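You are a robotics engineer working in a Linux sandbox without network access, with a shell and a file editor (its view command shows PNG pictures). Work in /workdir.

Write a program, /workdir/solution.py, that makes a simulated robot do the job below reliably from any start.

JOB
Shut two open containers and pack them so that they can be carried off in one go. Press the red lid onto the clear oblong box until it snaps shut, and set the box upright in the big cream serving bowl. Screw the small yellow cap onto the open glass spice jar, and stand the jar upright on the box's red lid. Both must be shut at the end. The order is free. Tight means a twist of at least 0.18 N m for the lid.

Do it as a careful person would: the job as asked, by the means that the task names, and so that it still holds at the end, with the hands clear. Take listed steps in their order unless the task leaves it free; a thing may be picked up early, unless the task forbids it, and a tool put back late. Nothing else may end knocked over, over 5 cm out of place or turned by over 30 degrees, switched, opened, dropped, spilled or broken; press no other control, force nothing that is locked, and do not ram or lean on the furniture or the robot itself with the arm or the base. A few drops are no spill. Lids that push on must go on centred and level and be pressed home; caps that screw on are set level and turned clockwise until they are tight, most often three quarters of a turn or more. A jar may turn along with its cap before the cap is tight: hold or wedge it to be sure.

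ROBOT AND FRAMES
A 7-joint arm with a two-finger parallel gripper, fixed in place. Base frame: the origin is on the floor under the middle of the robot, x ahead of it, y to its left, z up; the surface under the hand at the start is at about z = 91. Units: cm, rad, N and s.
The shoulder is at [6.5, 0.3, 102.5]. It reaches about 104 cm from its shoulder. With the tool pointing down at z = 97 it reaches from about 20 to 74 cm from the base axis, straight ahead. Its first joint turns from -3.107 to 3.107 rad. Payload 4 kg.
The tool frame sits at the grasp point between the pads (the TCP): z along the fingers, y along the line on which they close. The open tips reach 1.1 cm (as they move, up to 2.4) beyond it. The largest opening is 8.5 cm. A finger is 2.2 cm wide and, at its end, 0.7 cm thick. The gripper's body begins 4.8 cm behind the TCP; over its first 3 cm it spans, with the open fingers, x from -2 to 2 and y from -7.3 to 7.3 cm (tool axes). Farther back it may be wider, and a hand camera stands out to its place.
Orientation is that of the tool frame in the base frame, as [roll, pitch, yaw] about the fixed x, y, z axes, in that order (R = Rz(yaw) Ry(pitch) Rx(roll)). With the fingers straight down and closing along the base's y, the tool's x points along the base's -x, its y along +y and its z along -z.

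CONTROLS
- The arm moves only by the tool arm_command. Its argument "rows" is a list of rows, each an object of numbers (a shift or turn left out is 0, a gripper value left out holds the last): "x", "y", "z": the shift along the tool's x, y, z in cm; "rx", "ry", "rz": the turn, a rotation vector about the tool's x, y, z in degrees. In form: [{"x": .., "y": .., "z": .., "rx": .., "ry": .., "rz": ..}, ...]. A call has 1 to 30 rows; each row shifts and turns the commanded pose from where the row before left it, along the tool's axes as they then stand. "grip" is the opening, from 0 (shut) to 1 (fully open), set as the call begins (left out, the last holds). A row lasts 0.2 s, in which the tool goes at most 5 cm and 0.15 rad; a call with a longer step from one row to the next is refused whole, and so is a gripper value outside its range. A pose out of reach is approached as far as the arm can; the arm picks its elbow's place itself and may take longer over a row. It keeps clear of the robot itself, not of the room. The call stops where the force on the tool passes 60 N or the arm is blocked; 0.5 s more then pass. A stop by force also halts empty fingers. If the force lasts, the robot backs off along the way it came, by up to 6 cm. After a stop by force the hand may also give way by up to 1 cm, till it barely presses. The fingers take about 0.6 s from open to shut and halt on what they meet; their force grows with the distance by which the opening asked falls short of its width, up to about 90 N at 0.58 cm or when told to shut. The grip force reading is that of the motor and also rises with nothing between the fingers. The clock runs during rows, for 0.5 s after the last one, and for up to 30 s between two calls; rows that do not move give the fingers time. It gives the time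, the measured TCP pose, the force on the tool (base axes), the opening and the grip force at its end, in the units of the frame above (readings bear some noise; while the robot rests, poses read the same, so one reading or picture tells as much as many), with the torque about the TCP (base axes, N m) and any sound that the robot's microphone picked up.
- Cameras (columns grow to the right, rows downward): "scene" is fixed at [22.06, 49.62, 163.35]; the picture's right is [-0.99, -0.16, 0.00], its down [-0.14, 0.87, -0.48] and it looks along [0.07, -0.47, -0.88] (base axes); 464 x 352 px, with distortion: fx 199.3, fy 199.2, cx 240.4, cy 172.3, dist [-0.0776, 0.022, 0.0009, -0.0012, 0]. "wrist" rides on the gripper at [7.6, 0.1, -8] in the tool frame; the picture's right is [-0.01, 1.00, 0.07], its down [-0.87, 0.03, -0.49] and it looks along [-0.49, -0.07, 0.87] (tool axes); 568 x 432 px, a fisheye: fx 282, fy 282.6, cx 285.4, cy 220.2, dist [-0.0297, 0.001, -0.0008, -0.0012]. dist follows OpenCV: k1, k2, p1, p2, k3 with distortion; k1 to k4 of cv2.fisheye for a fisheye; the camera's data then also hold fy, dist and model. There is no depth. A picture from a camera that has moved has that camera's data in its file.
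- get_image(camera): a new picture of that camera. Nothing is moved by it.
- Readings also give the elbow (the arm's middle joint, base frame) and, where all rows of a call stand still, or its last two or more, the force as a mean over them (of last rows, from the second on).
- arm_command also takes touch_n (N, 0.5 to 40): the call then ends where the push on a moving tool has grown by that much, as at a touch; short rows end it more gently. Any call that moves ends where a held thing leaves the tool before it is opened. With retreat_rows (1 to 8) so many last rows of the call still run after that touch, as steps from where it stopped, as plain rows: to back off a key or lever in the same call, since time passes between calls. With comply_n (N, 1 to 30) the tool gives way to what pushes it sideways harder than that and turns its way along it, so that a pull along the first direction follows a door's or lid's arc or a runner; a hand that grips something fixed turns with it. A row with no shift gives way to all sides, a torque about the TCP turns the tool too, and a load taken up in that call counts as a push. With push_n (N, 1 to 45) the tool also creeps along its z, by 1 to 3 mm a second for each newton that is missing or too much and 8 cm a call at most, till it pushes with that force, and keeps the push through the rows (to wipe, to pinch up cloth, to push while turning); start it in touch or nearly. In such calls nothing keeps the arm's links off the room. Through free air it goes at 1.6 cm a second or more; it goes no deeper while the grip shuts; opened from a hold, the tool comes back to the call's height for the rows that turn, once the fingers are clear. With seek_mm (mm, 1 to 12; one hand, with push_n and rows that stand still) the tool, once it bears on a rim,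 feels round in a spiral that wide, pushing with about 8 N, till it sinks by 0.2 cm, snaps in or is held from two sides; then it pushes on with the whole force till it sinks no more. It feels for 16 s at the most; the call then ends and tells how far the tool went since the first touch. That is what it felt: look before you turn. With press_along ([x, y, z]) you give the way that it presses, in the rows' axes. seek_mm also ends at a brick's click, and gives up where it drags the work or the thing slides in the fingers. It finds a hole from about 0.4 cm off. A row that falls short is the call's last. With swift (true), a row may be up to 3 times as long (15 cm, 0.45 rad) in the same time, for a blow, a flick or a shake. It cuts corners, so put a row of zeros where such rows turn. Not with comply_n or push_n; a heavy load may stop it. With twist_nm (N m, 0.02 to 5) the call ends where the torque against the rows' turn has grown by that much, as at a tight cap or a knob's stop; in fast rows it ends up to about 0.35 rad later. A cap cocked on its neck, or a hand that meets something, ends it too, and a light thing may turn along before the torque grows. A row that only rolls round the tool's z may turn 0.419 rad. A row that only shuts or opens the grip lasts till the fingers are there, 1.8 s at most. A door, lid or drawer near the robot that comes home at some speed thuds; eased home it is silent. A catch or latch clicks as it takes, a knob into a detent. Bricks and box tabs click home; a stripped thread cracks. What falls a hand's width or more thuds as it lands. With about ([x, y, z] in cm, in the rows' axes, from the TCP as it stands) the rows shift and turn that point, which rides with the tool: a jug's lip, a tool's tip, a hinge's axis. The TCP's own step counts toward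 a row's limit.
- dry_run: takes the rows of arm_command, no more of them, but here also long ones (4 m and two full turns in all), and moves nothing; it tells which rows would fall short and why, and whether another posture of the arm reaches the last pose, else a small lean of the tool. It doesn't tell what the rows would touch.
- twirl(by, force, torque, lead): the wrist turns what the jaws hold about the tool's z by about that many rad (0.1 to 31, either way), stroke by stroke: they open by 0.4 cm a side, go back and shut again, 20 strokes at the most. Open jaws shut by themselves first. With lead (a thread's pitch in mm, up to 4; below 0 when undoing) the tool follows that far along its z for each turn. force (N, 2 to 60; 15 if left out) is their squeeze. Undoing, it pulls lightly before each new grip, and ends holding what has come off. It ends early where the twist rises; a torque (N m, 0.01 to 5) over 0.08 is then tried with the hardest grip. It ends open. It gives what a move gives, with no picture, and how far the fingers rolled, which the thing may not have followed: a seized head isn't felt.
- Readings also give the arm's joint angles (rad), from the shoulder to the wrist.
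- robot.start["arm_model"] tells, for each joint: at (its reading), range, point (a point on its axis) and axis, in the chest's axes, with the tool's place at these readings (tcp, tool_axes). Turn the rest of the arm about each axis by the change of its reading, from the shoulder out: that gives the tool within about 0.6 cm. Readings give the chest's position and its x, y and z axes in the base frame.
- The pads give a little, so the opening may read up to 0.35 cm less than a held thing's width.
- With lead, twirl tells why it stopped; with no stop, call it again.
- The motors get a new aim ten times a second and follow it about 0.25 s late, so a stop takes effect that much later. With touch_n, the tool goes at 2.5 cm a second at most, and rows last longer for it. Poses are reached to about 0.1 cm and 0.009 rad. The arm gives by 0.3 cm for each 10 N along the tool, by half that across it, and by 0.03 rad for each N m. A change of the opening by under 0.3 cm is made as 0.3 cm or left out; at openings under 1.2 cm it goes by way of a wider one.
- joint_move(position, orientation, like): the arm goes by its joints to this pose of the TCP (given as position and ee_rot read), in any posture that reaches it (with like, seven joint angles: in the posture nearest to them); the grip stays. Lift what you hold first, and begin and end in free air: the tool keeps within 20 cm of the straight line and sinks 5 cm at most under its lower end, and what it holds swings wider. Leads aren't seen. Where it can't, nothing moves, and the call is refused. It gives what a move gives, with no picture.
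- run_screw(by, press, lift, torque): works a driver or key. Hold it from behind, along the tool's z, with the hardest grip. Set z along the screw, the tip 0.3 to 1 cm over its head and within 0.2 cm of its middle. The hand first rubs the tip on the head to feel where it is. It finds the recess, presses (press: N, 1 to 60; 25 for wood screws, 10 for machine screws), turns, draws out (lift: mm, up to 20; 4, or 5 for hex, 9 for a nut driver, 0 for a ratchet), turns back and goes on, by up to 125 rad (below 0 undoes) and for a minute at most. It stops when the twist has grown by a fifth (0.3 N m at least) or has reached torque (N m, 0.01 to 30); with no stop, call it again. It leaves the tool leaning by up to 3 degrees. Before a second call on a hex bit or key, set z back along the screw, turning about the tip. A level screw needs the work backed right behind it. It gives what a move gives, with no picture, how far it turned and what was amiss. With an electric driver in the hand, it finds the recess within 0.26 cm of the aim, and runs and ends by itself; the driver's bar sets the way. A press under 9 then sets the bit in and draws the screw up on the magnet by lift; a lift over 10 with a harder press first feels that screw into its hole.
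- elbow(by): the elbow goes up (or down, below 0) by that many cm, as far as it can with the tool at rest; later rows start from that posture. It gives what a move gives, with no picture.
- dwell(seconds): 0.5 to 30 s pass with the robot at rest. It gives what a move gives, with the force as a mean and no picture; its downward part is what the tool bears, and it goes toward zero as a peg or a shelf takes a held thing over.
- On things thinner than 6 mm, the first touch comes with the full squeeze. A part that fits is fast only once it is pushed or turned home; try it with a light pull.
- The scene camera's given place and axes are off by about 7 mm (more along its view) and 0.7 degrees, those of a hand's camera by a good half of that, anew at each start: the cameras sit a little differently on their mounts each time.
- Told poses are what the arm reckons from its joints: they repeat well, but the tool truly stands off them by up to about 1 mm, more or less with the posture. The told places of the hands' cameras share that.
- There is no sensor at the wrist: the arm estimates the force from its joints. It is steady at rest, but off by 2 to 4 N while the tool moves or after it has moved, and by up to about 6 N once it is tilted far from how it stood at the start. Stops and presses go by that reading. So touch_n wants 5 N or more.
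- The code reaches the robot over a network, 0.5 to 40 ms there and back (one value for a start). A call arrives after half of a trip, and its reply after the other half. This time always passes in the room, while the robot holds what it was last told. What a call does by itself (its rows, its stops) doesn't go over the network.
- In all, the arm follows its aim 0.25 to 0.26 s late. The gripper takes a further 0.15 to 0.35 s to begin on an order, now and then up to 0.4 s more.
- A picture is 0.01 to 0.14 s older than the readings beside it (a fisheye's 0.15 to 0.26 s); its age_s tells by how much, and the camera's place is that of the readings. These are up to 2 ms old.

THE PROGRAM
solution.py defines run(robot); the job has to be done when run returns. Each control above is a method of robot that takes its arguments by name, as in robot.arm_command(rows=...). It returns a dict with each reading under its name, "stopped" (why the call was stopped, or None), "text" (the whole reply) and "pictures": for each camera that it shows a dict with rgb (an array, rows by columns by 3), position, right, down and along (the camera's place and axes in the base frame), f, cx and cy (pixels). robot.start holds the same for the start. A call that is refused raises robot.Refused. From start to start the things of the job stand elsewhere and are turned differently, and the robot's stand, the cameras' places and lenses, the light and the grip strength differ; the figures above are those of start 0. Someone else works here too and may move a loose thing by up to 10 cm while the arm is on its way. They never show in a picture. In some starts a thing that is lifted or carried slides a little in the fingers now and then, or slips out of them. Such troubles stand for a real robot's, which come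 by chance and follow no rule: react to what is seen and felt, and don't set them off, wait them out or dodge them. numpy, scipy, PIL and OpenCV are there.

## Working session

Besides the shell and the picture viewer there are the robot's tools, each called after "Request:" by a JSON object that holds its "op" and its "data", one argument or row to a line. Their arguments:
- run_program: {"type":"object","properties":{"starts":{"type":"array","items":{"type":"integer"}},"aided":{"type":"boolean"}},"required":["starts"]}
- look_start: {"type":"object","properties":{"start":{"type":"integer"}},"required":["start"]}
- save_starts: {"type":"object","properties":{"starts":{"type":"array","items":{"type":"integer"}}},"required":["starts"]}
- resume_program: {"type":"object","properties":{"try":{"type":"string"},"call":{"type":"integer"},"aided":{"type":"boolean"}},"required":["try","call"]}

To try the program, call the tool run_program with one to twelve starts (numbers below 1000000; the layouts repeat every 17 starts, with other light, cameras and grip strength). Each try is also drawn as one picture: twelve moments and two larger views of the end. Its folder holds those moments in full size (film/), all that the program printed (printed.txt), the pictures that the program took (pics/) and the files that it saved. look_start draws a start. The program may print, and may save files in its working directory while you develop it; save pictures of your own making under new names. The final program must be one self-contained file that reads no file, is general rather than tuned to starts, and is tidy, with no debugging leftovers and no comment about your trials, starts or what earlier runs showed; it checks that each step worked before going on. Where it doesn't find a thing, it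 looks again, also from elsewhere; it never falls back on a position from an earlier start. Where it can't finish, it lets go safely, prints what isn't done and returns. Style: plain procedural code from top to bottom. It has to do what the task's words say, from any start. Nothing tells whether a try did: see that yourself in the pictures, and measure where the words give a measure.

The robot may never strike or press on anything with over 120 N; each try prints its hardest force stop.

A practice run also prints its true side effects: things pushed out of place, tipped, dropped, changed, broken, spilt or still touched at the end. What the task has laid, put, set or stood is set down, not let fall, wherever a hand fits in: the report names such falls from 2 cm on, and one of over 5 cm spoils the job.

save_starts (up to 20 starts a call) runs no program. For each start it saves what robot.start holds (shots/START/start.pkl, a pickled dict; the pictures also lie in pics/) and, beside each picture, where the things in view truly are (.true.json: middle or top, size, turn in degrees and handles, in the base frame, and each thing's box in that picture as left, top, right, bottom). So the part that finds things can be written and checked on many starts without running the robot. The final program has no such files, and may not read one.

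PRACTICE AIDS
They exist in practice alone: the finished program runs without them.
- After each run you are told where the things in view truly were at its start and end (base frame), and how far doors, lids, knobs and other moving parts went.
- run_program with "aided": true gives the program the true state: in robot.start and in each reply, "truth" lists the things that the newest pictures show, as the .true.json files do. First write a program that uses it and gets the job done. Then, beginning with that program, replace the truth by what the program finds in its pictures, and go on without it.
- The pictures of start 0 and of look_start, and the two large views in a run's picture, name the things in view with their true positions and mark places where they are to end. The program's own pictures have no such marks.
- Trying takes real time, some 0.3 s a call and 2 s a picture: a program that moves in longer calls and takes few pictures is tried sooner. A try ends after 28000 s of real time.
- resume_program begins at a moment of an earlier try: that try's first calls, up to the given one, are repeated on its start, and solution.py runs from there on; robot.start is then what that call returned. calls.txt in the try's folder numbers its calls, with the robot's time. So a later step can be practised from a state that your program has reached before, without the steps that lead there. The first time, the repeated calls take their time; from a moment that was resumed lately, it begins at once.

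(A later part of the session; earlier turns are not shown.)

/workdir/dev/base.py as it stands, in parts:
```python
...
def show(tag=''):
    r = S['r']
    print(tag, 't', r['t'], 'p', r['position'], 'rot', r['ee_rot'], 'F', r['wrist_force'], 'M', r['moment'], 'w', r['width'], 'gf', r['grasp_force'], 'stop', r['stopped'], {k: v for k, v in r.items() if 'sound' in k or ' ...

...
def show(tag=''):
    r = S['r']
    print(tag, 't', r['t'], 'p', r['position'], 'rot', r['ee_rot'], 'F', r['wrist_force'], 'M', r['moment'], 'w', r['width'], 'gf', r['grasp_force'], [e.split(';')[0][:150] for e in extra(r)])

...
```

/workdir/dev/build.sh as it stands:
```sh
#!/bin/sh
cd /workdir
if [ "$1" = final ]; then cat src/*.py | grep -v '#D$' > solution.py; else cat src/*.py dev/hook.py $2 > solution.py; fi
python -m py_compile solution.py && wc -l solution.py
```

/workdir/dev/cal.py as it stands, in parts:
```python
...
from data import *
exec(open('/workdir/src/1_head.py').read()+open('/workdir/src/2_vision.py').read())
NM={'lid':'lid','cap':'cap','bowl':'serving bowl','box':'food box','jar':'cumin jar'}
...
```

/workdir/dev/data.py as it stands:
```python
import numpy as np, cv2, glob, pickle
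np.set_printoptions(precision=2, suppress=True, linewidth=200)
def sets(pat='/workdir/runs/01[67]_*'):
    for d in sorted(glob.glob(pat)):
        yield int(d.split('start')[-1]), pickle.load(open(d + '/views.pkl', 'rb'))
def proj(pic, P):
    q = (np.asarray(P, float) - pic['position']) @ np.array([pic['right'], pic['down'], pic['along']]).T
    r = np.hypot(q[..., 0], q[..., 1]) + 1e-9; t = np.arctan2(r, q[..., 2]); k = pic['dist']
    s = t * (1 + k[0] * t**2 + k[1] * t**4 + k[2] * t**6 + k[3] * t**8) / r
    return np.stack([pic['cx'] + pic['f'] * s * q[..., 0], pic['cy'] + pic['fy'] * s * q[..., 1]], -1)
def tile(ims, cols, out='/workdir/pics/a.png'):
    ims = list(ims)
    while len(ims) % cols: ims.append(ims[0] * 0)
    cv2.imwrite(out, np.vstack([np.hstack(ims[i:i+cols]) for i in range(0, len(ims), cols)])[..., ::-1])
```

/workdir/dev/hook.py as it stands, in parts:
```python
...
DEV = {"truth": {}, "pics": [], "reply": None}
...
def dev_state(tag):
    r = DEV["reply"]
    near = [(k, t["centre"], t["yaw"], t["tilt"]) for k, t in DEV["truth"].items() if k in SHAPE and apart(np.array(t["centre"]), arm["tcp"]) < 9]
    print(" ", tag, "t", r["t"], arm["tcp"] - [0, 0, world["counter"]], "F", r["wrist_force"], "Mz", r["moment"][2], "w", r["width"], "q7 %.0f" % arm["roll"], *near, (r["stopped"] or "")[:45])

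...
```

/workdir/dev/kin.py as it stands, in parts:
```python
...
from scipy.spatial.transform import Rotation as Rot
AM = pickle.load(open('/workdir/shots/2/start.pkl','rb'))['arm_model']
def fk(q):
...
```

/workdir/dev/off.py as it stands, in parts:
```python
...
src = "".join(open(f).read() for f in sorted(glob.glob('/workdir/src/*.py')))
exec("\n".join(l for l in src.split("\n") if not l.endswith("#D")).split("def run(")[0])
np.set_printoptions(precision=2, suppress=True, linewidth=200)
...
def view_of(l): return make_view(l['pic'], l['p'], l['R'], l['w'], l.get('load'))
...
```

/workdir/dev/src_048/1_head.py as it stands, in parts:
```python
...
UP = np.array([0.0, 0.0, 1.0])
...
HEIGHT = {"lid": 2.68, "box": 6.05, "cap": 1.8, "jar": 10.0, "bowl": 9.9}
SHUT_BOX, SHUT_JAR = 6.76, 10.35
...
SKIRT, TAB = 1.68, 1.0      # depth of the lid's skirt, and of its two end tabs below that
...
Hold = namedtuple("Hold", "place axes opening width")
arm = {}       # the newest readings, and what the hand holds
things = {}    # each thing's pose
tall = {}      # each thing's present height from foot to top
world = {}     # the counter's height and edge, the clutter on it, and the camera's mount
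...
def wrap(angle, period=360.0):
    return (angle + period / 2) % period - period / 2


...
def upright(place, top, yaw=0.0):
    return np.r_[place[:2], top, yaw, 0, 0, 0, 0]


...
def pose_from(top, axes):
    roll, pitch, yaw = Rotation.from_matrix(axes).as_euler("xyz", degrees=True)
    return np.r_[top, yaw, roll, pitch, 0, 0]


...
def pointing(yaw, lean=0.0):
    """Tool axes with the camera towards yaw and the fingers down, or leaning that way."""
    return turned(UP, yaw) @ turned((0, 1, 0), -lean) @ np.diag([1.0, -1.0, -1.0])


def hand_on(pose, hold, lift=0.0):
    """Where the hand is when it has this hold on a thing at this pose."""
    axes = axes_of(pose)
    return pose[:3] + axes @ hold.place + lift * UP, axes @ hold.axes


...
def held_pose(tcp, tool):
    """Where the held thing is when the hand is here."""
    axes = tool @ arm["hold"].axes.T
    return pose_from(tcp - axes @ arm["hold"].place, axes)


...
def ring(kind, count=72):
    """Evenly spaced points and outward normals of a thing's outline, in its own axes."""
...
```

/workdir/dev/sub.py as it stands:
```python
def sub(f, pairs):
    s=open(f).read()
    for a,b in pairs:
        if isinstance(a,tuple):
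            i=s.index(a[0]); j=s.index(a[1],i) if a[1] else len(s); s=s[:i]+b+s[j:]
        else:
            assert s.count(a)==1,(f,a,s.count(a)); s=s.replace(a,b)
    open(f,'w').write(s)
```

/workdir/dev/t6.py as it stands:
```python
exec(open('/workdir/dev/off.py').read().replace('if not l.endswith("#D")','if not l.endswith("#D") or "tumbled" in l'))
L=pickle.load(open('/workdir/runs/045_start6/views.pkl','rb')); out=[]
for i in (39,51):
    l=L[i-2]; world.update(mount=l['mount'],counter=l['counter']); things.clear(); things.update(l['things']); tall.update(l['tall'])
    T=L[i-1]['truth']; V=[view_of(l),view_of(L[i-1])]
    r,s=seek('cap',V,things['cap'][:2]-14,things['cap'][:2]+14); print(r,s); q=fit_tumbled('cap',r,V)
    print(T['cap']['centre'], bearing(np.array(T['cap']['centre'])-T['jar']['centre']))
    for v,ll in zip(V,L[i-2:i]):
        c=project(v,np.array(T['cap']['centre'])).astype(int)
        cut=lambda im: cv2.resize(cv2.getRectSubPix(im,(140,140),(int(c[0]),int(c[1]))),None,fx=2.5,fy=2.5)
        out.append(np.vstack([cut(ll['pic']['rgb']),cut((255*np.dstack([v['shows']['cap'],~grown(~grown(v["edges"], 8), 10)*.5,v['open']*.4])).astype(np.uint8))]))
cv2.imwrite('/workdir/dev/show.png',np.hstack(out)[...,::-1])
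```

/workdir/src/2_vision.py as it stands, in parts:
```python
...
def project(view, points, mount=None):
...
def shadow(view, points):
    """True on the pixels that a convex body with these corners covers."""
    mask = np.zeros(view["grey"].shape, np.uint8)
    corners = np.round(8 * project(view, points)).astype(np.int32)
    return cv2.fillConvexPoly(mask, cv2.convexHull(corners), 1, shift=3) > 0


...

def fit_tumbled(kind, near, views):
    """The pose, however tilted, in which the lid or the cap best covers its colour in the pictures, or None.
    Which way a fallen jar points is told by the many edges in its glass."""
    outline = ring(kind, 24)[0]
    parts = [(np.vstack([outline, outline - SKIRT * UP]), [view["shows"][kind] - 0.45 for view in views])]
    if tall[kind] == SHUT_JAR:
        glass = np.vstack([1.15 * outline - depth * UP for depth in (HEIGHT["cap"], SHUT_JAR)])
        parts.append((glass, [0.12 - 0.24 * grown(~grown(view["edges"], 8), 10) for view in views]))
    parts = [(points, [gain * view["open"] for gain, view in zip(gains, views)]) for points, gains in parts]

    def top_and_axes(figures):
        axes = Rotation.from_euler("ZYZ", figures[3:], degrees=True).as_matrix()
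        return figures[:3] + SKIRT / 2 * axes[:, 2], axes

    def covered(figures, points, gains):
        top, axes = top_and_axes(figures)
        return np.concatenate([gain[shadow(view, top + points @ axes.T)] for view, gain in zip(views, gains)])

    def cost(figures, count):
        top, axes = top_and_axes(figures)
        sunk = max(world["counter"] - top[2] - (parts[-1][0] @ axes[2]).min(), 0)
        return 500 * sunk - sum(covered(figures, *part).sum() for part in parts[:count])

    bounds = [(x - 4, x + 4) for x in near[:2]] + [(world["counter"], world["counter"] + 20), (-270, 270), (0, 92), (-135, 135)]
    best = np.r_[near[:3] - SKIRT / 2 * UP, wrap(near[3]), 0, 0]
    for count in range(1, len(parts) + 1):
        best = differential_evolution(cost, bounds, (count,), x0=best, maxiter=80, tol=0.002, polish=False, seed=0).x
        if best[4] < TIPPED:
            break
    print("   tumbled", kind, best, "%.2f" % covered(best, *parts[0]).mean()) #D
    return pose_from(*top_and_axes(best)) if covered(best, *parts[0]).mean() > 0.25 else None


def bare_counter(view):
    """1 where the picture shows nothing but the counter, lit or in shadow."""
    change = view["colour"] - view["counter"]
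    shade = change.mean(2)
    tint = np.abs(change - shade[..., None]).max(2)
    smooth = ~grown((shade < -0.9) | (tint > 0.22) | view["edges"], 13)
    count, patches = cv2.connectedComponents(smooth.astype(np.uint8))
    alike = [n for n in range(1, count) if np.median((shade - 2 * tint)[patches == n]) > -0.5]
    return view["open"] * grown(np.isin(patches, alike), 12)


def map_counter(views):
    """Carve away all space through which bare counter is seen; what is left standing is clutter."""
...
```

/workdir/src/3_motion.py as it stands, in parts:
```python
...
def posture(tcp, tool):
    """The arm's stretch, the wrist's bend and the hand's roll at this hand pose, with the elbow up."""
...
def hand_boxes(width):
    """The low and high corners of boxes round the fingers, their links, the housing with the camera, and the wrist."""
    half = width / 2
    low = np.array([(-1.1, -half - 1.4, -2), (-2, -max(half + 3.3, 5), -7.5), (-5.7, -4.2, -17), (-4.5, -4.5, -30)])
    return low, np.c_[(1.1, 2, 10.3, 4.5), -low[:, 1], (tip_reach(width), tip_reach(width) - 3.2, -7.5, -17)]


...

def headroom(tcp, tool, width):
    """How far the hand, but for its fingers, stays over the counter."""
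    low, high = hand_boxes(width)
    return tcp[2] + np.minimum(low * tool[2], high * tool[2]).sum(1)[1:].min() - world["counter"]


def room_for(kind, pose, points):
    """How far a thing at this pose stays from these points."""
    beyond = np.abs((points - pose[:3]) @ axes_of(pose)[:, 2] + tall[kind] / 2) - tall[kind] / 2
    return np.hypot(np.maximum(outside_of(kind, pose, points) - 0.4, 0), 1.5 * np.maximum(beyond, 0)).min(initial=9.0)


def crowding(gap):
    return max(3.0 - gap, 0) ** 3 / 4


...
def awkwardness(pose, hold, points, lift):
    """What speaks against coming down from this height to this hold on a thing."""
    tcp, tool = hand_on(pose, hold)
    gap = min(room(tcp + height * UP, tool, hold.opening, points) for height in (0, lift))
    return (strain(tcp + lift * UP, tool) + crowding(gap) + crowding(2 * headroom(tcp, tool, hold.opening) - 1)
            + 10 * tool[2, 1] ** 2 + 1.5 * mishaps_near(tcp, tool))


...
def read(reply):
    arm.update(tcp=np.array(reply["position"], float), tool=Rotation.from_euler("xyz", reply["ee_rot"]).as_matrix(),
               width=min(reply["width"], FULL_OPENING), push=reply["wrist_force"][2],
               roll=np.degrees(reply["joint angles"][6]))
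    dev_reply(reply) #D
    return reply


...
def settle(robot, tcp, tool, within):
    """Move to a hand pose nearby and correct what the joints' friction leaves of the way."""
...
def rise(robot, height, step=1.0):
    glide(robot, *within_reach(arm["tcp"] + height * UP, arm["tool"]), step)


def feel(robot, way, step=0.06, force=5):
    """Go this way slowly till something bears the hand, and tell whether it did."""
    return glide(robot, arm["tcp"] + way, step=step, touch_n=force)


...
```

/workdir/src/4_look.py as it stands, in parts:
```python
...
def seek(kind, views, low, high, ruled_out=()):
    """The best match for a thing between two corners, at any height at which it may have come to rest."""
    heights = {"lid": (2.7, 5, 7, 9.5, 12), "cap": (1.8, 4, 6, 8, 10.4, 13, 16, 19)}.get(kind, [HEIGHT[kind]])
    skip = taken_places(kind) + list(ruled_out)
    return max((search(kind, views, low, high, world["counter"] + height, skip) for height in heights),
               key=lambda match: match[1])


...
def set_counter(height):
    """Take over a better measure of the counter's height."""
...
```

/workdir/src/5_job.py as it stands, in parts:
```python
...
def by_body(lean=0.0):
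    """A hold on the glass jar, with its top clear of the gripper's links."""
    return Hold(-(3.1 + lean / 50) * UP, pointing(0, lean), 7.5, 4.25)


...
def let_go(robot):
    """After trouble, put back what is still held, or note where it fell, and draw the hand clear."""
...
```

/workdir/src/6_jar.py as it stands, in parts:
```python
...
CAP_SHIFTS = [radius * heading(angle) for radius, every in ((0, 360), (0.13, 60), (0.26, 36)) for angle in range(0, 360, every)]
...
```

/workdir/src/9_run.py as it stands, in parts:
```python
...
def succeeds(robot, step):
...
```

View /workdir/dev/show.png

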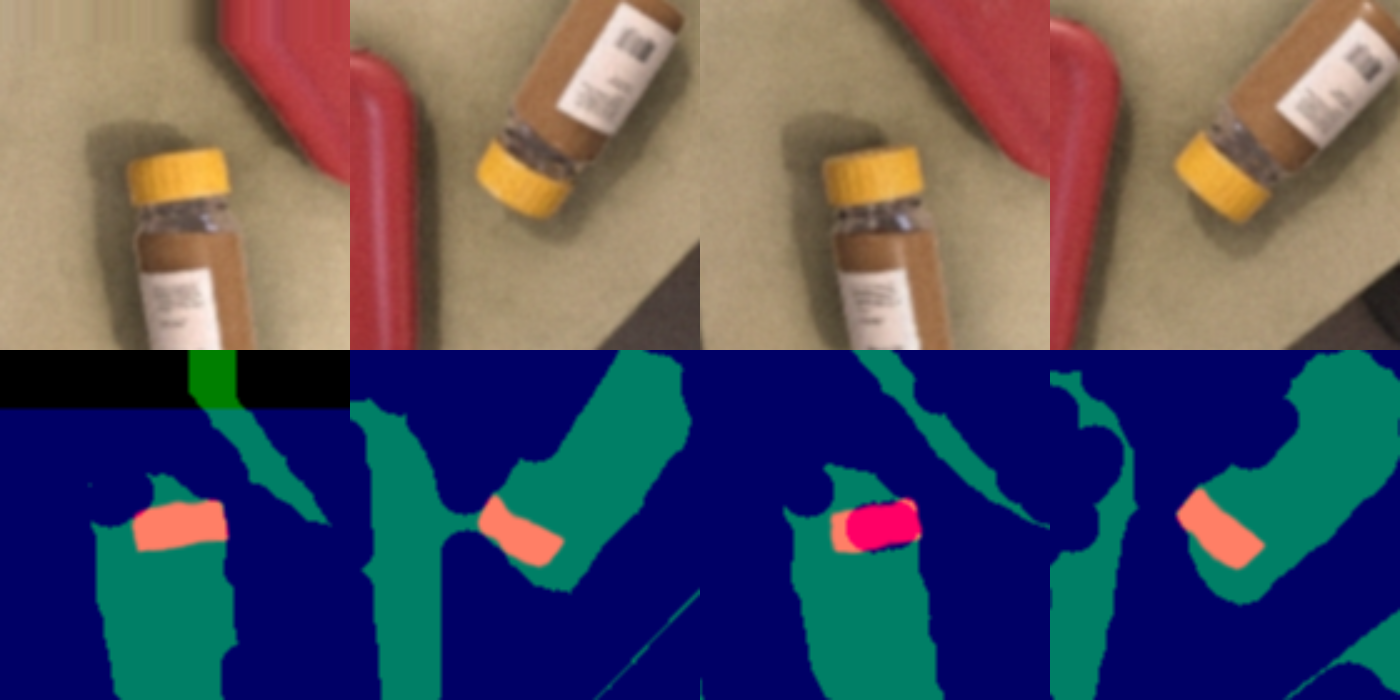

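```bash
cd /workdir && cat > /tmp/e.py <<'E'
import sys; sys.path.insert(0,'/workdir/dev')
from sub import sub
sub('src/2_vision.py', [
 (('def fit_tumbled(','def bare_counter('),'''def fit_tumbled(kind, near, views):
    """The pose, however tilted, in which the lid or the cap best covers its colour in the pictures, or None."""
    outline = ring(kind, 24)[0]
    coloured, whole = (np.vstack([outline, outline - depth * UP]) for depth in (SKIRT, tall[kind]))
    colours = [(view["shows"][kind] - 0.45) * view["open"] for view in views]

    def top_and_axes(figures):
        axes = Rotation.from_euler("ZYZ", figures[3:], degrees=True).as_matrix()
        return figures[:3] + SKIRT / 2 * axes[:, 2], axes

    def covered(top, axes, points, gains):
        return np.concatenate([gain[shadow(view, top + points @ axes.T)] for view, gain in zip(views, gains)])

    def cost(figures):
        top, axes = top_and_axes(figures)
        sunk = max(world["counter"] - top[2] - ((whole if kind == "cap" else coloured) @ axes[2]).min(), 0)
        return 500 * sunk - covered(top, axes, coloured, colours).sum()

    bounds = [(x - 4, x + 4) for x in near[:2]] + [(world["counter"], world["counter"] + 20), (-270, 270), (0, 92), (-135, 135)]
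    standing = np.r_[near[:3] - SKIRT / 2 * UP, wrap(near[3]), 0, 0]
    best = differential_evolution(cost, bounds, x0=standing, maxiter=80, tol=0.002, polish=False, seed=0).x
    print("   tumbled", kind, best, "%.2f" % covered(*top_and_axes(best), coloured, colours).mean()) #D
    if not covered(*top_and_axes(best), coloured, colours).mean() > 0.2:
        return None
    if tall[kind] == SHUT_JAR and best[4] > 70:
        # To which side of its cap a fallen jar lies is told by the many edges in its glass.
        edges = [view["edges"] * view["open"] for view in views]
        ways = best, np.r_[best[:3], best[3] + 180, 89, 0]
        best = max(ways, key=lambda way: covered(*top_and_axes(way), whole, edges).sum())
    return pose_from(*top_and_axes(best))


'''),
])
E
python /tmp/e.py && dev/build.sh dev && sed -i 's/q=fit_tumbled(.cap.,r,V)$/q=fit_tumbled("cap",r,V); print(bearing(axes_of(q)[:,2]),tilt_of(q))/' dev/t6.py && python dev/t6.py
```

```text
1504 solution.py
[53.17 18.   92.07  0.    0.    0.    0.    0.  ] 0.5474491119384766
   tumbled cap [ 53.31  17.82  92.53  95.65  87.63 -63.88] 0.28
95.64513477255441 87.6269254257293
[53.2, 17.7, 92.3] 97.76516601842526
[53.2  17.8  92.07  0.    0.    0.    0.    0.  ] 0.5659421682357788
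   tumbled cap [53.21 17.82 92.12 94.88 90.12 63.59] 0.33
94.88144799706926 90.11594491386464
[53.2, 17.7, 92.3] 97.76516601842526
```

```bash
cd /workdir && sed -n 1,40p dev/x9.py; grep -n "" runs/049_start15/calls.txt | awk -F: '$1>=80 && $1<=112' | cut -c1-150; grep -n "" runs/045_start6/calls.txt | grep -i -n -E "left the tool|dwell" | cut -c1-200
```

```text
def dev_init(robot):
    arm.update(held=None); tall.update(HEIGHT)
    world.update(counter=91.0, mount=np.zeros(6), clutter=np.zeros((0, 3)), edge=(0, 30), twist=0.0)
    read(robot.start)
    robot.get_image(camera="scene"); robot.get_image(camera="wrist")
    T = DEV["truth"]
    world["counter"] = T["jar"]["foot_top_z"][0]
    return T

def true_pose(k):
    t = DEV["truth"][k]
    return upright(np.array(t["centre"]), t["foot_top_z"][1], t["yaw"])

def propped(box, yaw, lean, lift):
    axes = turned(UP, yaw) @ turned((0, 1, 0), lean)
    foot = np.r_[box[:2], world["counter"] + FLOOR + lift + 2.12 * np.sin(np.radians(lean))] - 0.05 * lean * heading(yaw)
    return pose_from(foot + SHUT_JAR * axes[:, 2], axes)

def dev_run(robot):
    T = dev_init(robot)
    out = lambda *a: print(*a, file=DEV["out"])
    tall["cap"] = SHUT_JAR
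    rise(robot, 8)
    if "box" not in T: robot.get_image(camera="wrist")
    things["cap"], things["box"] = true_pose("cap"), true_pose("box")
    things["cap"][2] = world["counter"] + SHUT_JAR
    rel0 = int(wrap(T["cap"]["yaw"] - T["jar"]["yaw"]))
    LAM = 30
    tool = pointing(0, LAM)
    hold = Hold(-0.9 * UP - 1.55 * tool[:, 2], tool, 6.0, 3.85)
    out_ = bearing(things["box"][:3] - SHOULDER)
    yaw = out_ + wrap(things["box"][3] + 90 - out_, 180)
    things["cap"][3] = bearing(things["cap"][:3] - SHOULDER)
    set_opening(robot, 6)
    tcp, tl = hand_on(things["cap"], hold)
    travel(robot, tcp - 3 * tl[:, 2], tl); settle(robot, tcp, tl, 0.08)
    close_on(robot, "cap", hold); set_opening(robot, 0)
    box = things["box"]
    carry(robot, propped(box, yaw, 0, 7.0))
80:80 175.8 s arm_command
81:81 176.5 s arm_command
82:82 178.5 s arm_command
83:83 179.6 s arm_command
84:84 180.9 s arm_command
85:85 182.0 s arm_command
86:86 187.1 s arm_command
87:87 188.9 s arm_command
88:88 190.0 s arm_command
89:89 191.2 s arm_command
90:90 192.3 s arm_command
91:91 194.2 s arm_command
92:92 195.1 s arm_command
93:93 202.4 s arm_command
94:94 203.7 s arm_command
95:95 203.7 s get_image
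96:96 205.4 s arm_command
97:97 206.1 s arm_command
98:98 206.8 s arm_command
99:99 207.5 s arm_command
100:100 209.3 s arm_command
101:101 210.4 s arm_command
102:102 211.4 s arm_command
103:103 212.5 s arm_command
104:104 217.6 s arm_command
105:105 219.4 s arm_command
106:106 220.5 s arm_command
107:107 221.6 s arm_command
108:108 222.5 s arm_command
109:109 228.3 s arm_command
110:110 228.3 s get_image
111:111 229.7 s arm_command
112:112 232.6 s arm_command
171:171:171 343.2 s dwell
```

```bash
cd /workdir && cat > dev/resume.py <<'E'
"""python dev/resume.py RUN PIC -> dev/state.py with the program's state at that picture"""
exec(open('/workdir/dev/off.py').read())
import base64, zlib
L=pickle.load(open('/workdir/runs/%s/views.pkl'%sys.argv[1],'rb')); l=L[int(sys.argv[2])-1]
tall.update(HEIGHT); world.update(mount=L[10]['mount'],counter=L[10]['counter']); things.update(L[10]['things'])
map_counter([view_of(x) for x in L[:10]]); set_counter(l['counter'])
S=dict(world=dict(world,mishaps=[],tight=True),things=l['things'],tall=l['tall'],held=l['held'],hold=l['hold'],truth=l['truth'])
open('/workdir/dev/state.py','w').write('''
def dev_init(robot):
    import base64, zlib
    S = pickle.loads(zlib.decompress(base64.b64decode(%r)))
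    world.update(S["world"]); things.update(S["things"]); tall.update(S["tall"]); DEV["truth"].update(S["truth"])
    arm.update(held=S["held"], hold=Hold(*S["hold"]) if S["hold"] else None)
    if S["held"]: arm["taken_from"] = things[S["held"]].copy()
    DEV["reply"] = robot.start
    read(robot.start)
    return DEV["truth"], lambda *a: print(*a, file=DEV["out"])
''' % base64.b64encode(zlib.compress(pickle.dumps(S))))
print('t',l['t'],l['held'],l['stack'])
for i,x in enumerate(open('/workdir/runs/%s/calls.txt'%sys.argv[1])):
    if 'get_image' in x and abs(float(x.split()[1])-l['t'])<1.5: print(x.strip())
E
sed -i 's#dev/hook.py \$2#dev/hook.py $2 $3#' dev/build.sh
python dev/resume.py 049_start15 27
cat > dev/x10.py <<'E'

def dev_run(robot):
    T, out = dev_init(robot)
    on_lip = upright(things["jar"], world["counter"] + HEIGHT["jar"] + HEIGHT["cap"], held_pose(arm["tcp"], arm["tool"])[3])
    tcp, tool = hand_on(on_lip, arm["hold"], 0.4)
    for shift in CAP_SHIFTS + CAP_SHIFTS[:7]:
        settle(robot, tcp + shift, tool, (0.04, 0.04, 0.15))
        a = arm["tcp"] - tcp
        feel(robot, -2.4 * UP)
        out(shift[:2], a[:2], arm["tcp"] - tcp, T["jar"]["centre"], T["jar"]["tilt"], T["cap"]["centre"], DEV["reply"]["t"])
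        rise(robot, tcp[2] - arm["tcp"][2], 0.2)
E
dev/build.sh dev dev/state.py dev/x10.py
```

```text
t 228.3 cap ['run', 'run', 'succeeds', 'lay_cap']
110 228.3 s get_image
1525 solution.py
```

Request:
{"op": "resume_program", "data": {
  "try": "049_start15",
  "call": 110,
  "aided": true
}}

```text
start 15: the program ran to its end; ended at 498 s after 129 calls; force stops 0; side effects: cumin jar/cap is still touched; picture: runs/050_start15/film.png
truly, at the start (base frame, cm): food box middle [51.1, 8.8, 93.9], turned -161.0 degrees; serving bowl top [53.2, -31.2, 91.7], turned 71.0 degrees; cumin jar middle [79.6, -5.7, 95.9], turned 114.0 degrees; lid middle [49.9, 34.0, 92.7], turned -47.0 degrees; pepper mill head middle [64.8, 20.5, 105.2], turned to 0.0 degrees (shut 0.0, open 360.0)
truly, at the end (base frame, cm): food box middle [51.1, 8.8, 93.9], turned -161.0 degrees; serving bowl top [53.2, -31.2, 91.7], turned 71.0 degrees; cumin jar middle [62.3, -4.3, 97.4], turned 115.0 degrees; lid middle [49.9, 34.0, 92.7], turned -47.0 degrees; lid middle [62.3, -4.3, 102.2], turned -86.0 degrees; salt shaker middle [68.6, 10.9, 95.3], turned -84.0 degrees; pepper mill head middle [64.8, 20.5, 105.2], turned to 0.0 degrees (shut 0.0, open 360.0); pepper mill middle [64.8, 20.5, 96.8], turned -122.0 degrees; serving bowl middle [53.2, -31.2, 95.9], turned 71.0 degrees; peeled avocado half middle [89.8, -16.0, 92.8]; peeled avocado half middle [86.6, -22.7, 92.8]; peeled avocado half middle [91.0, -19.8, 94.9]; citrus press lever middle [97.1, -5.7, 103.9], turned to -0.0 degrees (shut 143.0, open 0.0); avocado chunk middle [90.9, -24.1, 93.5]; clear food tub middle [93.4, -22.2, 94.5], turned -89.0 degrees; potato masher middle [74.5,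 33.4, 93.9], turned 101.0 degrees
truly, parts that move: pepper mill head turns from 0 (shut) to 360 (open) degrees: 0 at the start, 0 to 0 on the way, 0 at the end; citrus press lever turns from 143 (shut) to 0 (open) degrees: -0 at the start, -0 to -0 on the way, -0 at the end
[0. 0.] [0.01 0.01] [ 0.03  0.01 -0.47] [62.3, -4.1, 95.9] 0 [62.3, -4.2, 101.7] 232.8
[0.13 0.  ] [0.16 0.01] [ 0.14  0.04 -1.54] [62.4, -4.1, 95.9] 0 [62.4, -4.1, 100.6] 243.3
[0.07 0.11] [0.04 0.07] [ 0.08 -0.01 -1.54] [62.4, -4.2, 95.9] 0 [62.4, -4.2, 100.6] 258.9
[-0.06  0.11] [-0.06  0.12] [-0.03  0.14 -1.53] [62.3, -4.0, 95.9] 0 [62.3, -4.0, 100.6] 270.4
[-0.13  0.  ] [-0.12 -0.03] [-0.12 -0.1  -1.53] [62.1, -4.2, 95.9] 0 [62.2, -4.2, 100.6] 283.9
[-0.07 -0.11] [-0.08 -0.08] [-0.02 -0.1  -1.52] [62.2, -4.3, 95.9] 0 [62.3, -4.3, 100.6] 293.5
[ 0.07 -0.11] [ 0.06 -0.14] [ 0.09 -0.12 -1.53] [62.3, -4.2, 95.9] 0 [62.4, -4.3, 100.6] 303.1
[0.26 0.  ] [0.26 0.03] [ 0.27 -0.01 -1.54] [62.5, -4.2, 95.9] 0 [62.5, -4.2, 100.6] 313.0
[0.21 0.15] [0.25 0.16] [ 0.27  0.14 -1.54] [62.5, -4.0, 95.9] 0 [62.6, -4.0, 100.6] 322.9
[0.08 0.25] [0.05 0.25] [ 0.13  0.23 -1.54] [62.4, -3.9, 95.9] 0 [62.4, -3.9, 100.6] 335.2
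[-0.08  0.25] [-0.06  0.27] [-0.06  0.27 -1.53] [62.2, -3.9, 95.9] 0 [62.2, -3.9, 100.6] 344.4
[-0.21  0.15] [-0.23  0.16] [-0.25  0.16 -1.55] [62.0, -4.0, 95.9] 1 [62.0, -4.0, 100.6] 354.0
[-0.26  0.  ] [-0.25  0.03] [-0.18  0.02 -1.54] [62.1, -4.1, 95.9] 0 [62.1, -4.1, 100.6] 366.3
[-0.21 -0.15] [-0.23 -0.18] [-0.18 -0.17 -1.56] [62.1, -4.3, 95.9] 0 [62.1, -4.3, 100.6] 380.2
[-0.08 -0.25] [-0.11 -0.29] [-0.12 -0.27 -1.52] [62.1, -4.4, 95.9] 0 [62.1, -4.4, 100.6] 389.9
[ 0.08 -0.25] [ 0.1  -0.22] [ 0.1  -0.29 -1.53] [62.4, -4.4, 95.9] 0 [62.4, -4.5, 100.6] 402.8
[ 0.21 -0.15] [ 0.19 -0.19] [ 0.22 -0.15 -1.52] [62.5, -4.3, 95.9] 0 [62.5, -4.3, 100.6] 412.1
[0. 0.] [ 0.03 -0.04] [ 0.05 -0.01 -1.53] [62.3, -4.2, 95.9] 0 [62.3, -4.2, 100.6] 423.5
[0.13 0.  ] [ 0.11 -0.04] [ 0.15 -0.03 -1.54] [62.4, -4.2, 95.9] 0 [62.4, -4.2, 100.6] 432.8
[0.07 0.11] [0.09 0.14] [ 0.05  0.08 -1.54] [62.3, -4.1, 95.9] 1 [62.3, -4.1, 100.6] 443.8
[-0.06  0.11] [-0.04  0.13] [-0.04  0.14 -1.55] [62.2, -4.0, 95.9] 0 [62.2, -4.0, 100.6] 453.3
[-0.13  0.  ] [-0.16 -0.02] [-0.11 -0.04 -1.55] [62.1, -4.2, 95.9] 0 [62.2, -4.2, 100.6] 464.9
[-0.07 -0.11] [-0.05 -0.12] [-0.06 -0.13 -1.53] [62.2, -4.3, 95.9] 0 [62.2, -4.3, 100.6] 484.4
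[ 0.07 -0.11] [ 0.1  -0.12] [ 0.05 -0.14 -1.54] [62.3, -4.3, 95.9] 0 [62.3, -4.3, 100.6] 495.8

end t 497.9 pictures 0 cpu 1
```

```bash
cd /workdir && sed -i 's/    for shift in CAP_SHIFTS + CAP_SHIFTS\[:7\]:/    tcp = tcp + (0.05, 0.40, 0)\n    for shift in CAP_SHIFTS:/; s/^        rise(robot, tcp\[2\]/        if arm["tcp"][2] < tcp[2] - 1: break\n        rise(robot, tcp[2]/' dev/x10.py && dev/build.sh dev dev/state.py dev/x10.py
```

```text
1527 solution.py
```

Request:
{"op": "resume_program", "data": {
  "try": "049_start15",
  "call": 110,
  "aided": true
}}

```text
start 15: the program ran to its end; ended at 317 s after 68 calls; force stops 0; side effects: cumin jar/cap is still touched; picture: runs/051_start15/film.png
truly, at the start (base frame, cm): food box middle [51.1, 8.8, 93.9], turned -161.0 degrees; serving bowl top [53.2, -31.2, 91.7], turned 71.0 degrees; cumin jar middle [79.6, -5.7, 95.9], turned 114.0 degrees; lid middle [49.9, 34.0, 92.7], turned -47.0 degrees; pepper mill head middle [64.8, 20.5, 105.2], turned to 0.0 degrees (shut 0.0, open 360.0)
truly, at the end (base frame, cm): food box middle [51.1, 8.8, 93.9], turned -161.0 degrees; serving bowl top [53.2, -31.2, 91.7], turned 71.0 degrees; cumin jar middle [62.2, -4.0, 95.9], turned 114.0 degrees; lid middle [49.9, 34.0, 92.7], turned -47.0 degrees; lid middle [62.2, -4.0, 100.6], turned -86.0 degrees; salt shaker middle [68.6, 10.9, 95.3], turned -84.0 degrees; pepper mill head middle [64.8, 20.5, 105.2], turned to 0.0 degrees (shut 0.0, open 360.0); pepper mill middle [64.8, 20.5, 96.8], turned -122.0 degrees; serving bowl middle [53.2, -31.2, 95.9], turned 71.0 degrees; peeled avocado half middle [89.8, -16.0, 92.8]; peeled avocado half middle [86.6, -22.7, 92.8]; peeled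 avocado half middle [91.0, -19.8, 94.9]; citrus press lever middle [97.1, -5.7, 103.9], turned to -0.0 degrees (shut 143.0, open 0.0); avocado chunk middle [90.9, -24.1, 93.5]; potato masher middle [74.5, 33.4, 93.9], turned 101.0 degrees; clear food tub middle [93.4, -22.2, 94.5], turned -89.0 degrees
truly, parts that move: pepper mill head turns from 0 (shut) to 360 (open) degrees: 0 at the start, 0 to 0 on the way, 0 at the end; citrus press lever turns from 143 (shut) to 0 (open) degrees: -0 at the start, -0 to -0 on the way, -0 at the end
[0. 0.] [-0.  0.] [-0.   -0.03 -0.38] [62.3, -4.1, 95.9] 0 [62.3, -3.8, 101.8] 232.8
[0.13 0.  ] [ 0.11 -0.03] [ 0.19  0.01 -0.37] [62.3, -4.1, 95.9] 0 [62.5, -3.8, 101.8] 242.1
[0.07 0.11] [0.07 0.07] [ 0.11  0.12 -0.38] [62.3, -4.1, 95.9] 0 [62.5, -3.7, 101.8] 246.5
[-0.06  0.11] [-0.07  0.09] [-0.06  0.09 -0.39] [62.3, -4.1, 95.9] 0 [62.3, -3.7, 101.8] 251.9
[-0.13  0.  ] [-0.16  0.  ] [-0.18 -0.02 -0.38] [62.3, -4.1, 95.9] 0 [62.2, -3.8, 101.8] 257.2
[-0.07 -0.11] [-0.06 -0.08] [-0.11 -0.16 -0.38] [62.3, -4.1, 95.9] 0 [62.2, -3.9, 101.8] 264.1
[ 0.07 -0.11] [ 0.1  -0.09] [ 0.16 -0.09 -0.39] [62.3, -4.1, 95.9] 0 [62.5, -3.9, 101.8] 269.1
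[0.26 0.  ] [ 0.27 -0.01] [ 0.23  0.03 -0.38] [62.3, -4.1, 95.9] 0 [62.5, -3.7, 101.8] 273.9
[0.21 0.15] [0.25 0.12] [ 0.28  0.12 -0.38] [62.3, -4.1, 95.9] 0 [62.6, -3.6, 101.8] 280.7
[0.08 0.25] [0.11 0.27] [ 0.13  0.26 -0.39] [62.3, -4.1, 95.9] 0 [62.4, -3.5, 101.8] 286.9
[-0.08  0.25] [-0.08  0.28] [-0.06  0.23 -0.36] [62.3, -4.1, 95.9] 0 [62.3, -3.5, 101.8] 292.0
[-0.21  0.15] [-0.23  0.16] [-0.25  0.16 -0.39] [62.3, -4.1, 95.9] 0 [62.1, -3.6, 101.8] 296.6
[-0.26  0.  ] [-0.22  0.  ] [-0.23 -0.06 -0.38] [62.3, -4.1, 95.9] 0 [62.1, -3.8, 101.8] 300.9
[-0.21 -0.15] [-0.2  -0.15] [-0.2  -0.14 -0.4 ] [62.3, -4.0, 95.9] 0 [62.1, -3.9, 101.8] 305.4
[-0.08 -0.25] [-0.1  -0.28] [-0.12 -0.28 -1.54] [62.2, -4.0, 95.9] 0 [62.2, -4.0, 100.6] 317.2

end t 317.2 pictures 0 cpu 1
```

```bash
cd /workdir && python dev/resume.py 045_start6 38 && cat > dev/x11.py <<'E'

def dev_run(robot):
    T, out = dev_init(robot)
    for _ in range(3):
        if succeeds(robot, find_cap): break
        let_go(robot)
    out(T["cap"], T["jar"], things["cap"])
E
dev/build.sh dev dev/state.py dev/x11.py
```

```text
t 359.2 None ['tighten', 'find_cap_on_jar', 'locate', 'look_at']
179 359.2 s get_image
1521 solution.py
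```

Request:
{"op": "resume_program", "data": {
  "try": "045_start6",
  "call": 173,
  "aided": true
}}

```text
start 6: the program ran to its end; ended at 444 s after 37 calls; force stops 0; side effects: cumin jar tipped; cumin jar was dropped, not set down; picture: runs/052_start6/film.png
truly, at the start (base frame, cm): food box middle [60.1, -0.6, 93.2], turned 87.0 degrees; serving bowl top [55.8, -30.0, 91.0], turned -6.0 degrees; cumin jar middle [47.3, 7.7, 95.2], turned 43.0 degrees; lid middle [59.5, 25.9, 92.0], turned -55.0 degrees; serving bowl middle [55.8, -30.0, 95.2], turned -6.0 degrees; lid middle [48.4, -12.1, 91.1], turned -80.0 degrees
truly, at the end (base frame, cm): food box middle [60.1, -0.6, 93.2], turned 87.0 degrees; cumin jar middle [53.8, 13.3, 92.3], turned -173.0 degrees; lid middle [59.4, 25.9, 92.0], turned -55.0 degrees; lid middle [53.2, 17.7, 92.3], turned -173.0 degrees; salt shaker middle [76.1, 6.9, 94.6], turned -58.0 degrees; pepper mill middle [79.9, 16.2, 96.1], turned -47.0 degrees; pepper mill head middle [79.9, 16.2, 104.5], turned to 0.0 degrees (shut 0.0, open 360.0); potato masher middle [77.3, 39.1, 93.2], turned 110.0 degrees; fork middle [88.9, 33.4, 91.2], turned 88.0 degrees; serving bowl middle [55.8, -30.0, 95.2], turned -6.0 degrees
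truly, parts that move: pepper mill head turns from 0 (shut) to 360 (open) degrees: 0 at the start, 0 to 0 on the way, 0 at the end; citrus press lever turns from 143 (shut) to 0 (open) degrees: -0 at the start, -0 to -0 on the way, -0 at the end
{'name': 'lid', 'centre': [53.2, 17.7, 92.3], 'size': [3.9, 3.9, 1.8], 'yaw': -173.0, 'tilt': 90, 'foot_top_z': [90.3, 94.4]} {'name': 'cumin jar', 'centre': [53.8, 13.3, 92.3], 'size': [4.3, 4.3, 10.0], 'yaw': -173.0, 'tilt': 90, 'foot_top_z': [89.5, 95.2]} [ 53.22  18.68  92.35  15.13 -81.92  80.33   0.     0.  ]
CHECK tilted cap [53.26 18.76 92.51] 88 {'name': 'lid', 'centre': [53.2, 17.7, 92.3], 'size': [3.9, 3.9, 1.8], 'yaw': -173.0, 'tilt': 90, 'foot_top_z': [90.3, 94.4]}
CHECK tilted cap [53.22 18.73 92.16] 89 {'name': 'lid', 'centre': [53.2, 17.7, 92.3], 'size': [3.9, 3.9, 1.8], 'yaw': -173.0, 'tilt': 90, 'foot_top_z': [90.3, 94.4]}
TROUBLE find_cap the hand met something on its way to the cap
CHECK tilted cap [53.22 18.67 92.25] 89 {'name': 'lid', 'centre': [53.2, 17.7, 92.3], 'size': [3.9, 3.9, 1.8], 'yaw': -173.0, 'tilt': 90, 'foot_top_z': [90.3, 94.4]}
TROUBLE find_cap the hand met something on its way to the cap
CHECK tilted cap [53.22 18.68 92.35] 89 {'name': 'lid', 'centre': [53.2, 17.7, 92.3], 'size': [3.9, 3.9, 1.8], 'yaw': -173.0, 'tilt': 90, 'foot_top_z': [90.3, 94.4]}
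TROUBLE find_cap something is in the hand's way
end t 444.3 pictures 8 cpu 17
```

```bash
cd /workdir && cut -c1-250 runs/052_start6/log.txt
```

```text
   spot cap 0.55
   tumbled cap [ 53.34  17.92  92.47  95.34  87.9  -50.14] 0.28
CHECK tilted cap [53.26 18.76 92.51] 88 {'name': 'lid', 'centre': [53.2, 17.7, 92.3], 'size': [3.9, 3.9, 1.8], 'yaw': -173.0, 'tilt': 90, 'foot_top_z': [90.3, 94.4]}
   spot cap 0.56
   tumbled cap [ 53.3   17.89  92.14 -84.13  91.41 -42.15] 0.31
CHECK tilted cap [53.22 18.73 92.16] 89 {'name': 'lid', 'centre': [53.2, 17.7, 92.3], 'size': [3.9, 3.9, 1.8], 'yaw': -173.0, 'tilt': 90, 'foot_top_z': [90.3, 94.4]}
   choose cap [762.7, 278.7, 21.8, 7.6, 3.7, 28.0, 398.5, 161.6, 6.5, 7.0]
   choose cap [1450.0, 519.3, 38.1, 11.5, 3.5, 2.4, 725.0, 295.6, 7.3, 6.2]
   choose cap [1450.0, 519.3, 38.1, 14.0, 5.0, 2.3, 725.0, 295.6, 13.1, 10.9]
TROUBLE find_cap the hand met something on its way to the cap
  trouble t 380.1 [53.38 14.36  2.66] F [0.2, -2.4, 2.2] Mz 0.25 w 7.51 q7 35 ('jar', [53.8, 13.3, 92.3], -173.0, 90) ('cap', [53.2, 17.7, 92.3], -173.0, 90) stopped in row 17: the force on the tool chan
   spot cap 0.56
   tumbled cap [  53.32   17.83   92.24 -263.31   89.33   73.33] 0.29
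CHECK tilted cap [53.22 18.67 92.25] 89 {'name': 'lid', 'centre': [53.2, 17.7, 92.3], 'size': [3.9, 3.9, 1.8], 'yaw': -173.0, 'tilt': 90, 'foot_top_z': [90.3, 94.4]}
   choose cap [749.5, 289.6, 25.0, 8.9, 5.7, 29.6, 408.7, 171.8, 8.3, 8.5]
   choose cap [1436.7, 530.2, 42.8, 14.3, 7.0, 5.4, 735.2, 305.7, 10.5, 9.2]
   choose cap [1436.7, 530.2, 41.3, 15.3, 7.0, 3.8, 735.2, 305.7, 14.8, 12.4]
TROUBLE find_cap the hand met something on its way to the cap
  trouble t 409.5 [53.5  14.26  2.74] F [-0.5, -2.5, 2.8] Mz 0.17 w 7.51 q7 33 ('jar', [53.8, 13.3, 92.3], -173.0, 90) ('cap', [53.2, 17.7, 92.3], -173.0, 90) stopped in row 17: the force on the tool chan
   spot cap 0.56
   tumbled cap [ 53.33  17.84  92.33  97.17  88.65 -84.58] 0.29
CHECK tilted cap [53.22 18.68 92.35] 89 {'name': 'lid', 'centre': [53.2, 17.7, 92.3], 'size': [3.9, 3.9, 1.8], 'yaw': -173.0, 'tilt': 90, 'foot_top_z': [90.3, 94.4]}
   choose cap [719.1, 299.8, 28.3, 6.5, 5.7, 30.7, 416.0, 173.5, 9.8, 9.5]
   choose cap [1406.4, 540.4, 47.6, 13.5, 8.5, 8.0, 742.6, 307.5, 13.6, 11.6]
   choose cap [1406.4, 540.4, 44.6, 13.0, 7.1, 4.9, 742.6, 307.5, 16.4, 13.3]
TROUBLE find_cap something is in the hand's way
  trouble t 439.1 [53.72 14.11  2.23] F [-5.2, -0.9, 14.8] Mz 0.32 w 7.61 q7 41 ('jar', [53.8, 13.3, 92.3], -173.0, 90) ('cap', [53.2, 17.7, 92.3], -173.0, 90) 
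```

```bash
cd /workdir && cat > /tmp/e.py <<'E'
import sys; sys.path.insert(0,'/workdir/dev')
from sub import sub
sub('src/3_motion.py', [
 (('def headroom(','def room_for('),'''def scraping(tcp, tool, width):
    """What speaks against the fingers and the rest of the hand being this low over the counter."""
    low, high = hand_boxes(width)
    fingers, *rest = tcp[2] + np.minimum(low * tool[2], high * tool[2]).sum(1) - world["counter"]
    return 20 * max(0.4 - fingers, 0) + crowding(2 * min(rest) - 1)


'''),
 ('''crowding(2 * headroom(tcp, tool, hold.opening) - 1)''','''scraping(tcp, tool, hold.opening)'''),
])
sub('src/5_job.py', [
 ('''    return Hold(-(3.1 + lean / 50) * UP, pointing(0, lean), 7.5, 4.25)''','''    tool = pointing(0, lean)
    return Hold(-(3.1 + lean / 50) * UP - 0.8 * (lean / 90) ** 2 * tool[:, 2], tool, 7.5, 4.25)'''),
])
sub('dev/hook.py',[('''"q7 %.0f" % arm["roll"],''','''"q7 %.0f" % arm["roll"], arm["tool"][2, :2],''')])
E
python /tmp/e.py && dev/build.sh dev dev/state.py dev/x11.py
```

```text
1523 solution.py
```

Request:
{"op": "resume_program", "data": {
  "try": "045_start6",
  "call": 173,
  "aided": true
}}

```text
start 6: the program ran to its end; ended at 441 s after 42 calls; force stops 0; side effects: none; picture: runs/053_start6/film.png
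truly, at the start (base frame, cm): food box middle [60.1, -0.6, 93.2], turned 87.0 degrees; serving bowl top [55.8, -30.0, 91.0], turned -6.0 degrees; cumin jar middle [47.3, 7.7, 95.2], turned 43.0 degrees; lid middle [59.5, 25.9, 92.0], turned -55.0 degrees; serving bowl middle [55.8, -30.0, 95.2], turned -6.0 degrees; lid middle [48.4, -12.1, 91.1], turned -80.0 degrees
truly, at the end (base frame, cm): food box middle [60.1, -0.6, 93.2], turned 87.0 degrees; cumin jar middle [53.0, 12.9, 95.2], turned 110.0 degrees; lid middle [59.4, 25.9, 92.0], turned -55.0 degrees; lid middle [53.0, 12.9, 99.6], turned 48.0 degrees; pepper mill head middle [79.9, 16.2, 104.5], turned to 0.0 degrees (shut 0.0, open 360.0); salt shaker middle [76.1, 6.9, 94.6], turned -58.0 degrees; pepper mill middle [79.9, 16.2, 96.1], turned -47.0 degrees; potato masher middle [77.3, 39.1, 93.2], turned 110.0 degrees
truly, parts that move: pepper mill head turns from 0 (shut) to 360 (open) degrees: 0 at the start, 0 to 0 on the way, 0 at the end
{'name': 'lid', 'centre': [53.0, 12.9, 99.6], 'size': [3.9, 3.9, 1.8], 'yaw': 48.0, 'tilt': 0, 'foot_top_z': [98.7, 100.5]} {'name': 'cumin jar', 'centre': [53.0, 12.9, 95.2], 'size': [4.3, 4.3, 10.0], 'yaw': 110.0, 'tilt': 0, 'foot_top_z': [90.2, 100.2]} [ 53.77  13.12 100.03  12.7    3.67  56.35   0.     0.  ]
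CHECK tilted cap [53.18 18.74 92.29] 89 {'name': 'lid', 'centre': [53.2, 17.7, 92.3], 'size': [3.9, 3.9, 1.8], 'yaw': -173.0, 'tilt': 90, 'foot_top_z': [90.3, 94.4]}
CHECK tilted cap [53.22 18.7  92.34] 89 {'name': 'lid', 'centre': [53.2, 17.7, 92.3], 'size': [3.9, 3.9, 1.8], 'yaw': -173.0, 'tilt': 90, 'foot_top_z': [90.3, 94.4]}
CHECK tilted cap [ 53.77  13.12 100.03] 56 {'name': 'lid', 'centre': [53.0, 12.9, 99.6], 'size': [3.9, 3.9, 1.8], 'yaw': 48.0, 'tilt': 0, 'foot_top_z': [98.7, 100.5]}
TROUBLE find_cap the arm fell short of its aim
TROUBLE find_cap the arm fell short of its aim
TROUBLE find_cap the arm fell short of its aim
end t 440.6 pictures 6 cpu 12
```

```bash
cd /workdir && cut -c1-250 runs/053_start6/log.txt | tail -n +6
```

```text
CHECK tilted cap [53.22 18.7  92.34] 89 {'name': 'lid', 'centre': [53.2, 17.7, 92.3], 'size': [3.9, 3.9, 1.8], 'yaw': -173.0, 'tilt': 90, 'foot_top_z': [90.3, 94.4]}
   choose cap [763.5, 306.7, 32.4, 9.8, 2.4, 26.8, 422.1, 178.5, 7.6, 7.0]
   choose cap [1520.6, 540.8, 46.4, 14.4, 2.6, 1.3, 748.7, 312.5, 9.0, 6.5]
   choose cap [1520.6, 540.8, 46.4, 16.2, 2.5, 1.2, 748.7, 312.5, 14.2, 11.2]
   gripped cap 4.2 4.2 13.1
  down t 402.0 [52.8  13.43  5.79] F [4.1, -1.3, 0.9] Mz -0.15 w 4.2 q7 -134 [ 0.97 -0.  ] ('jar', [53.1, 12.9, 95.2], 110.0, 0) ('cap', [53.1, 12.9, 99.6], 48.0, 0) stopped in row 19: the force on the tool chan
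  released t 405.6 [49.02 19.76  7.73] F [4.7, -2.4, -0.2] Mz -0.13 w 7.56 q7 -130 [0.96 0.  ] ('jar', [53.0, 12.9, 95.2], 110.0, 0) ('cap', [53.0, 12.9, 99.6], 48.0, 0) 
   spot cap 0.93
   tumbled cap [ 53.08  13.02  99.57   8.29  56.43 -42.56] 0.45
CHECK tilted cap [ 53.77  13.12 100.03] 56 {'name': 'lid', 'centre': [53.0, 12.9, 99.6], 'size': [3.9, 3.9, 1.8], 'yaw': 48.0, 'tilt': 0, 'foot_top_z': [98.7, 100.5]}
   choose cap [60.7, 0.2, 0.4, 0.7, 1.7, 27.1, 2050.9, 6.0, 2.3, 3.6]
   choose cap [817.8, 234.2, 14.4, 5.3, 1.8, 1.0, 2377.5, 140.0, 3.8, 2.5]
   choose cap [817.8, 234.2, 14.4, 7.2, 1.8, 1.0, 2377.5, 140.0, 8.9, 7.3]
   !! t 423.1 ['out of reach, approached as far as the arm can: row 17 (row 17: joint 6 at its end (1 is at the shoulder); short by 1.3 cm and 0.052 rad)']
   !! t 425.0 ['out of reach, approached as far as the arm can: row 6 (row 6: joint 6 at its end (1 is at the shoulder); short by 2.3 cm and 0.017 rad)']
TROUBLE find_cap the arm fell short of its aim
  trouble t 425.0 [51.72 12.3  16.18] F [-1.0, -1.4, -0.5] Mz 0.1 w 7.56 q7 -4 [-0.42 -0.04] ('jar', [53.0, 12.9, 95.2], 110.0, 0) ('cap', [53.0, 12.9, 99.6], 48.0, 0) 
   !! t 430.1 ['out of reach, approached as far as the arm can: row 1 (row 1: joint 6 at its end (1 is at the shoulder); short by 1.2 cm and 0.0 rad)']
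   !! t 430.9 ['out of reach, approached as far as the arm can: row 1 (row 1: joint 6 at its end (1 is at the shoulder); short by 1.2 cm and 0.0 rad)']
TROUBLE find_cap the arm fell short of its aim
  trouble t 430.9 [52.1  12.26 18.2 ] F [0.9, -0.4, -0.9] Mz 0.18 w 8.52 q7 -5 [-0.38 -0.04] ('jar', [53.0, 12.9, 95.2], 110.0, 0) ('cap', [53.0, 12.9, 99.6], 48.0, 0) 
   !! t 435.6 ['out of reach, approached as far as the arm can: row 1 (row 1: joint 6 at its end (1 is at the shoulder); short by 1.2 cm and 0.0 rad)']
   !! t 436.4 ['out of reach, approached as far as the arm can: row 1 (row 1: joint 6 at its end (1 is at the shoulder); short by 1.2 cm and 0.0 rad)']
TROUBLE find_cap the arm fell short of its aim
  trouble t 436.4 [52.49 12.07 20.42] F [-0.4, -0.9, -0.3] Mz 0.13 w 8.52 q7 -5 [-0.32 -0.06] ('jar', [53.0, 12.9, 95.2], 110.0, 0) ('cap', [53.0, 12.9, 99.6], 48.0, 0) 
```

```bash
cd /workdir && cat > dev/t6.py <<'E'
exec(open('/workdir/dev/off.py').read().replace('if not l.endswith("#D")','if not l.endswith("#D") or "tumbled" in l'))
for p,l in (((51.72,12.3,106.4),-24.8),((52.49,12.07,110.6),-18.7)): print(posture(np.array(p),pointing(12,l)))
print(pickle.load(open('/workdir/shots/6/start.pkl','rb'))['arm_model'].get('joints',[0]*7)[5])
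L=pickle.load(open('/workdir/runs/%s/views.pkl'%sys.argv[1],'rb')); out=[]
for i in map(int,sys.argv[2:]):
    l=L[i-2]; world.update(mount=l['mount'],counter=l['counter']); things.clear(); things.update(l['things']); tall.update(l['tall'])
    T=L[i-1]['truth']; V=[view_of(l),view_of(L[i-1])]
    r,s=seek('cap',V,things['cap'][:2]-14,things['cap'][:2]+14); print(r,s); q=fit_tumbled('cap',r,V)
    print(T['cap'])
    for v,ll in zip(V,L[i-2:i]):
        c=project(v,np.array(T['cap']['centre'])).astype(int); print(v['eye'])
        cut=lambda im: cv2.resize(cv2.getRectSubPix(im,(140,140),(int(c[0]),int(c[1]))),None,fx=2,fy=2)
        out+=[cut(ll['pic']['rgb']),cut((255*np.dstack([v['shows']['cap'],v["edges"]*.5,v['open']*.4])).astype(np.uint8))]
cv2.imwrite('/workdir/dev/show.png',np.hstack(out)[...,::-1])
E
python dev/t6.py 053_start6 6
```

```text
(np.float64(67.8213599091174), np.float64(116.52013587928037), np.float64(-2.5020500381069186))
(np.float64(68.54756096212438), np.float64(117.16182472910728), np.float64(-2.1652328891304538))
0
[ 53.    13.   100.67   0.     0.     0.     0.     0.  ] 0.9320882558822632
   tumbled cap [ 53.08  13.02  99.57   8.29  56.43 -42.56] 0.45
{'name': 'lid', 'centre': [53.0, 12.9, 99.6], 'size': [3.9, 3.9, 1.8], 'yaw': 48.0, 'tilt': 0, 'foot_top_z': [98.7, 100.5]}
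[ 55.94   9.55 120.76]
[ 52.89  17.43 120.78]
```

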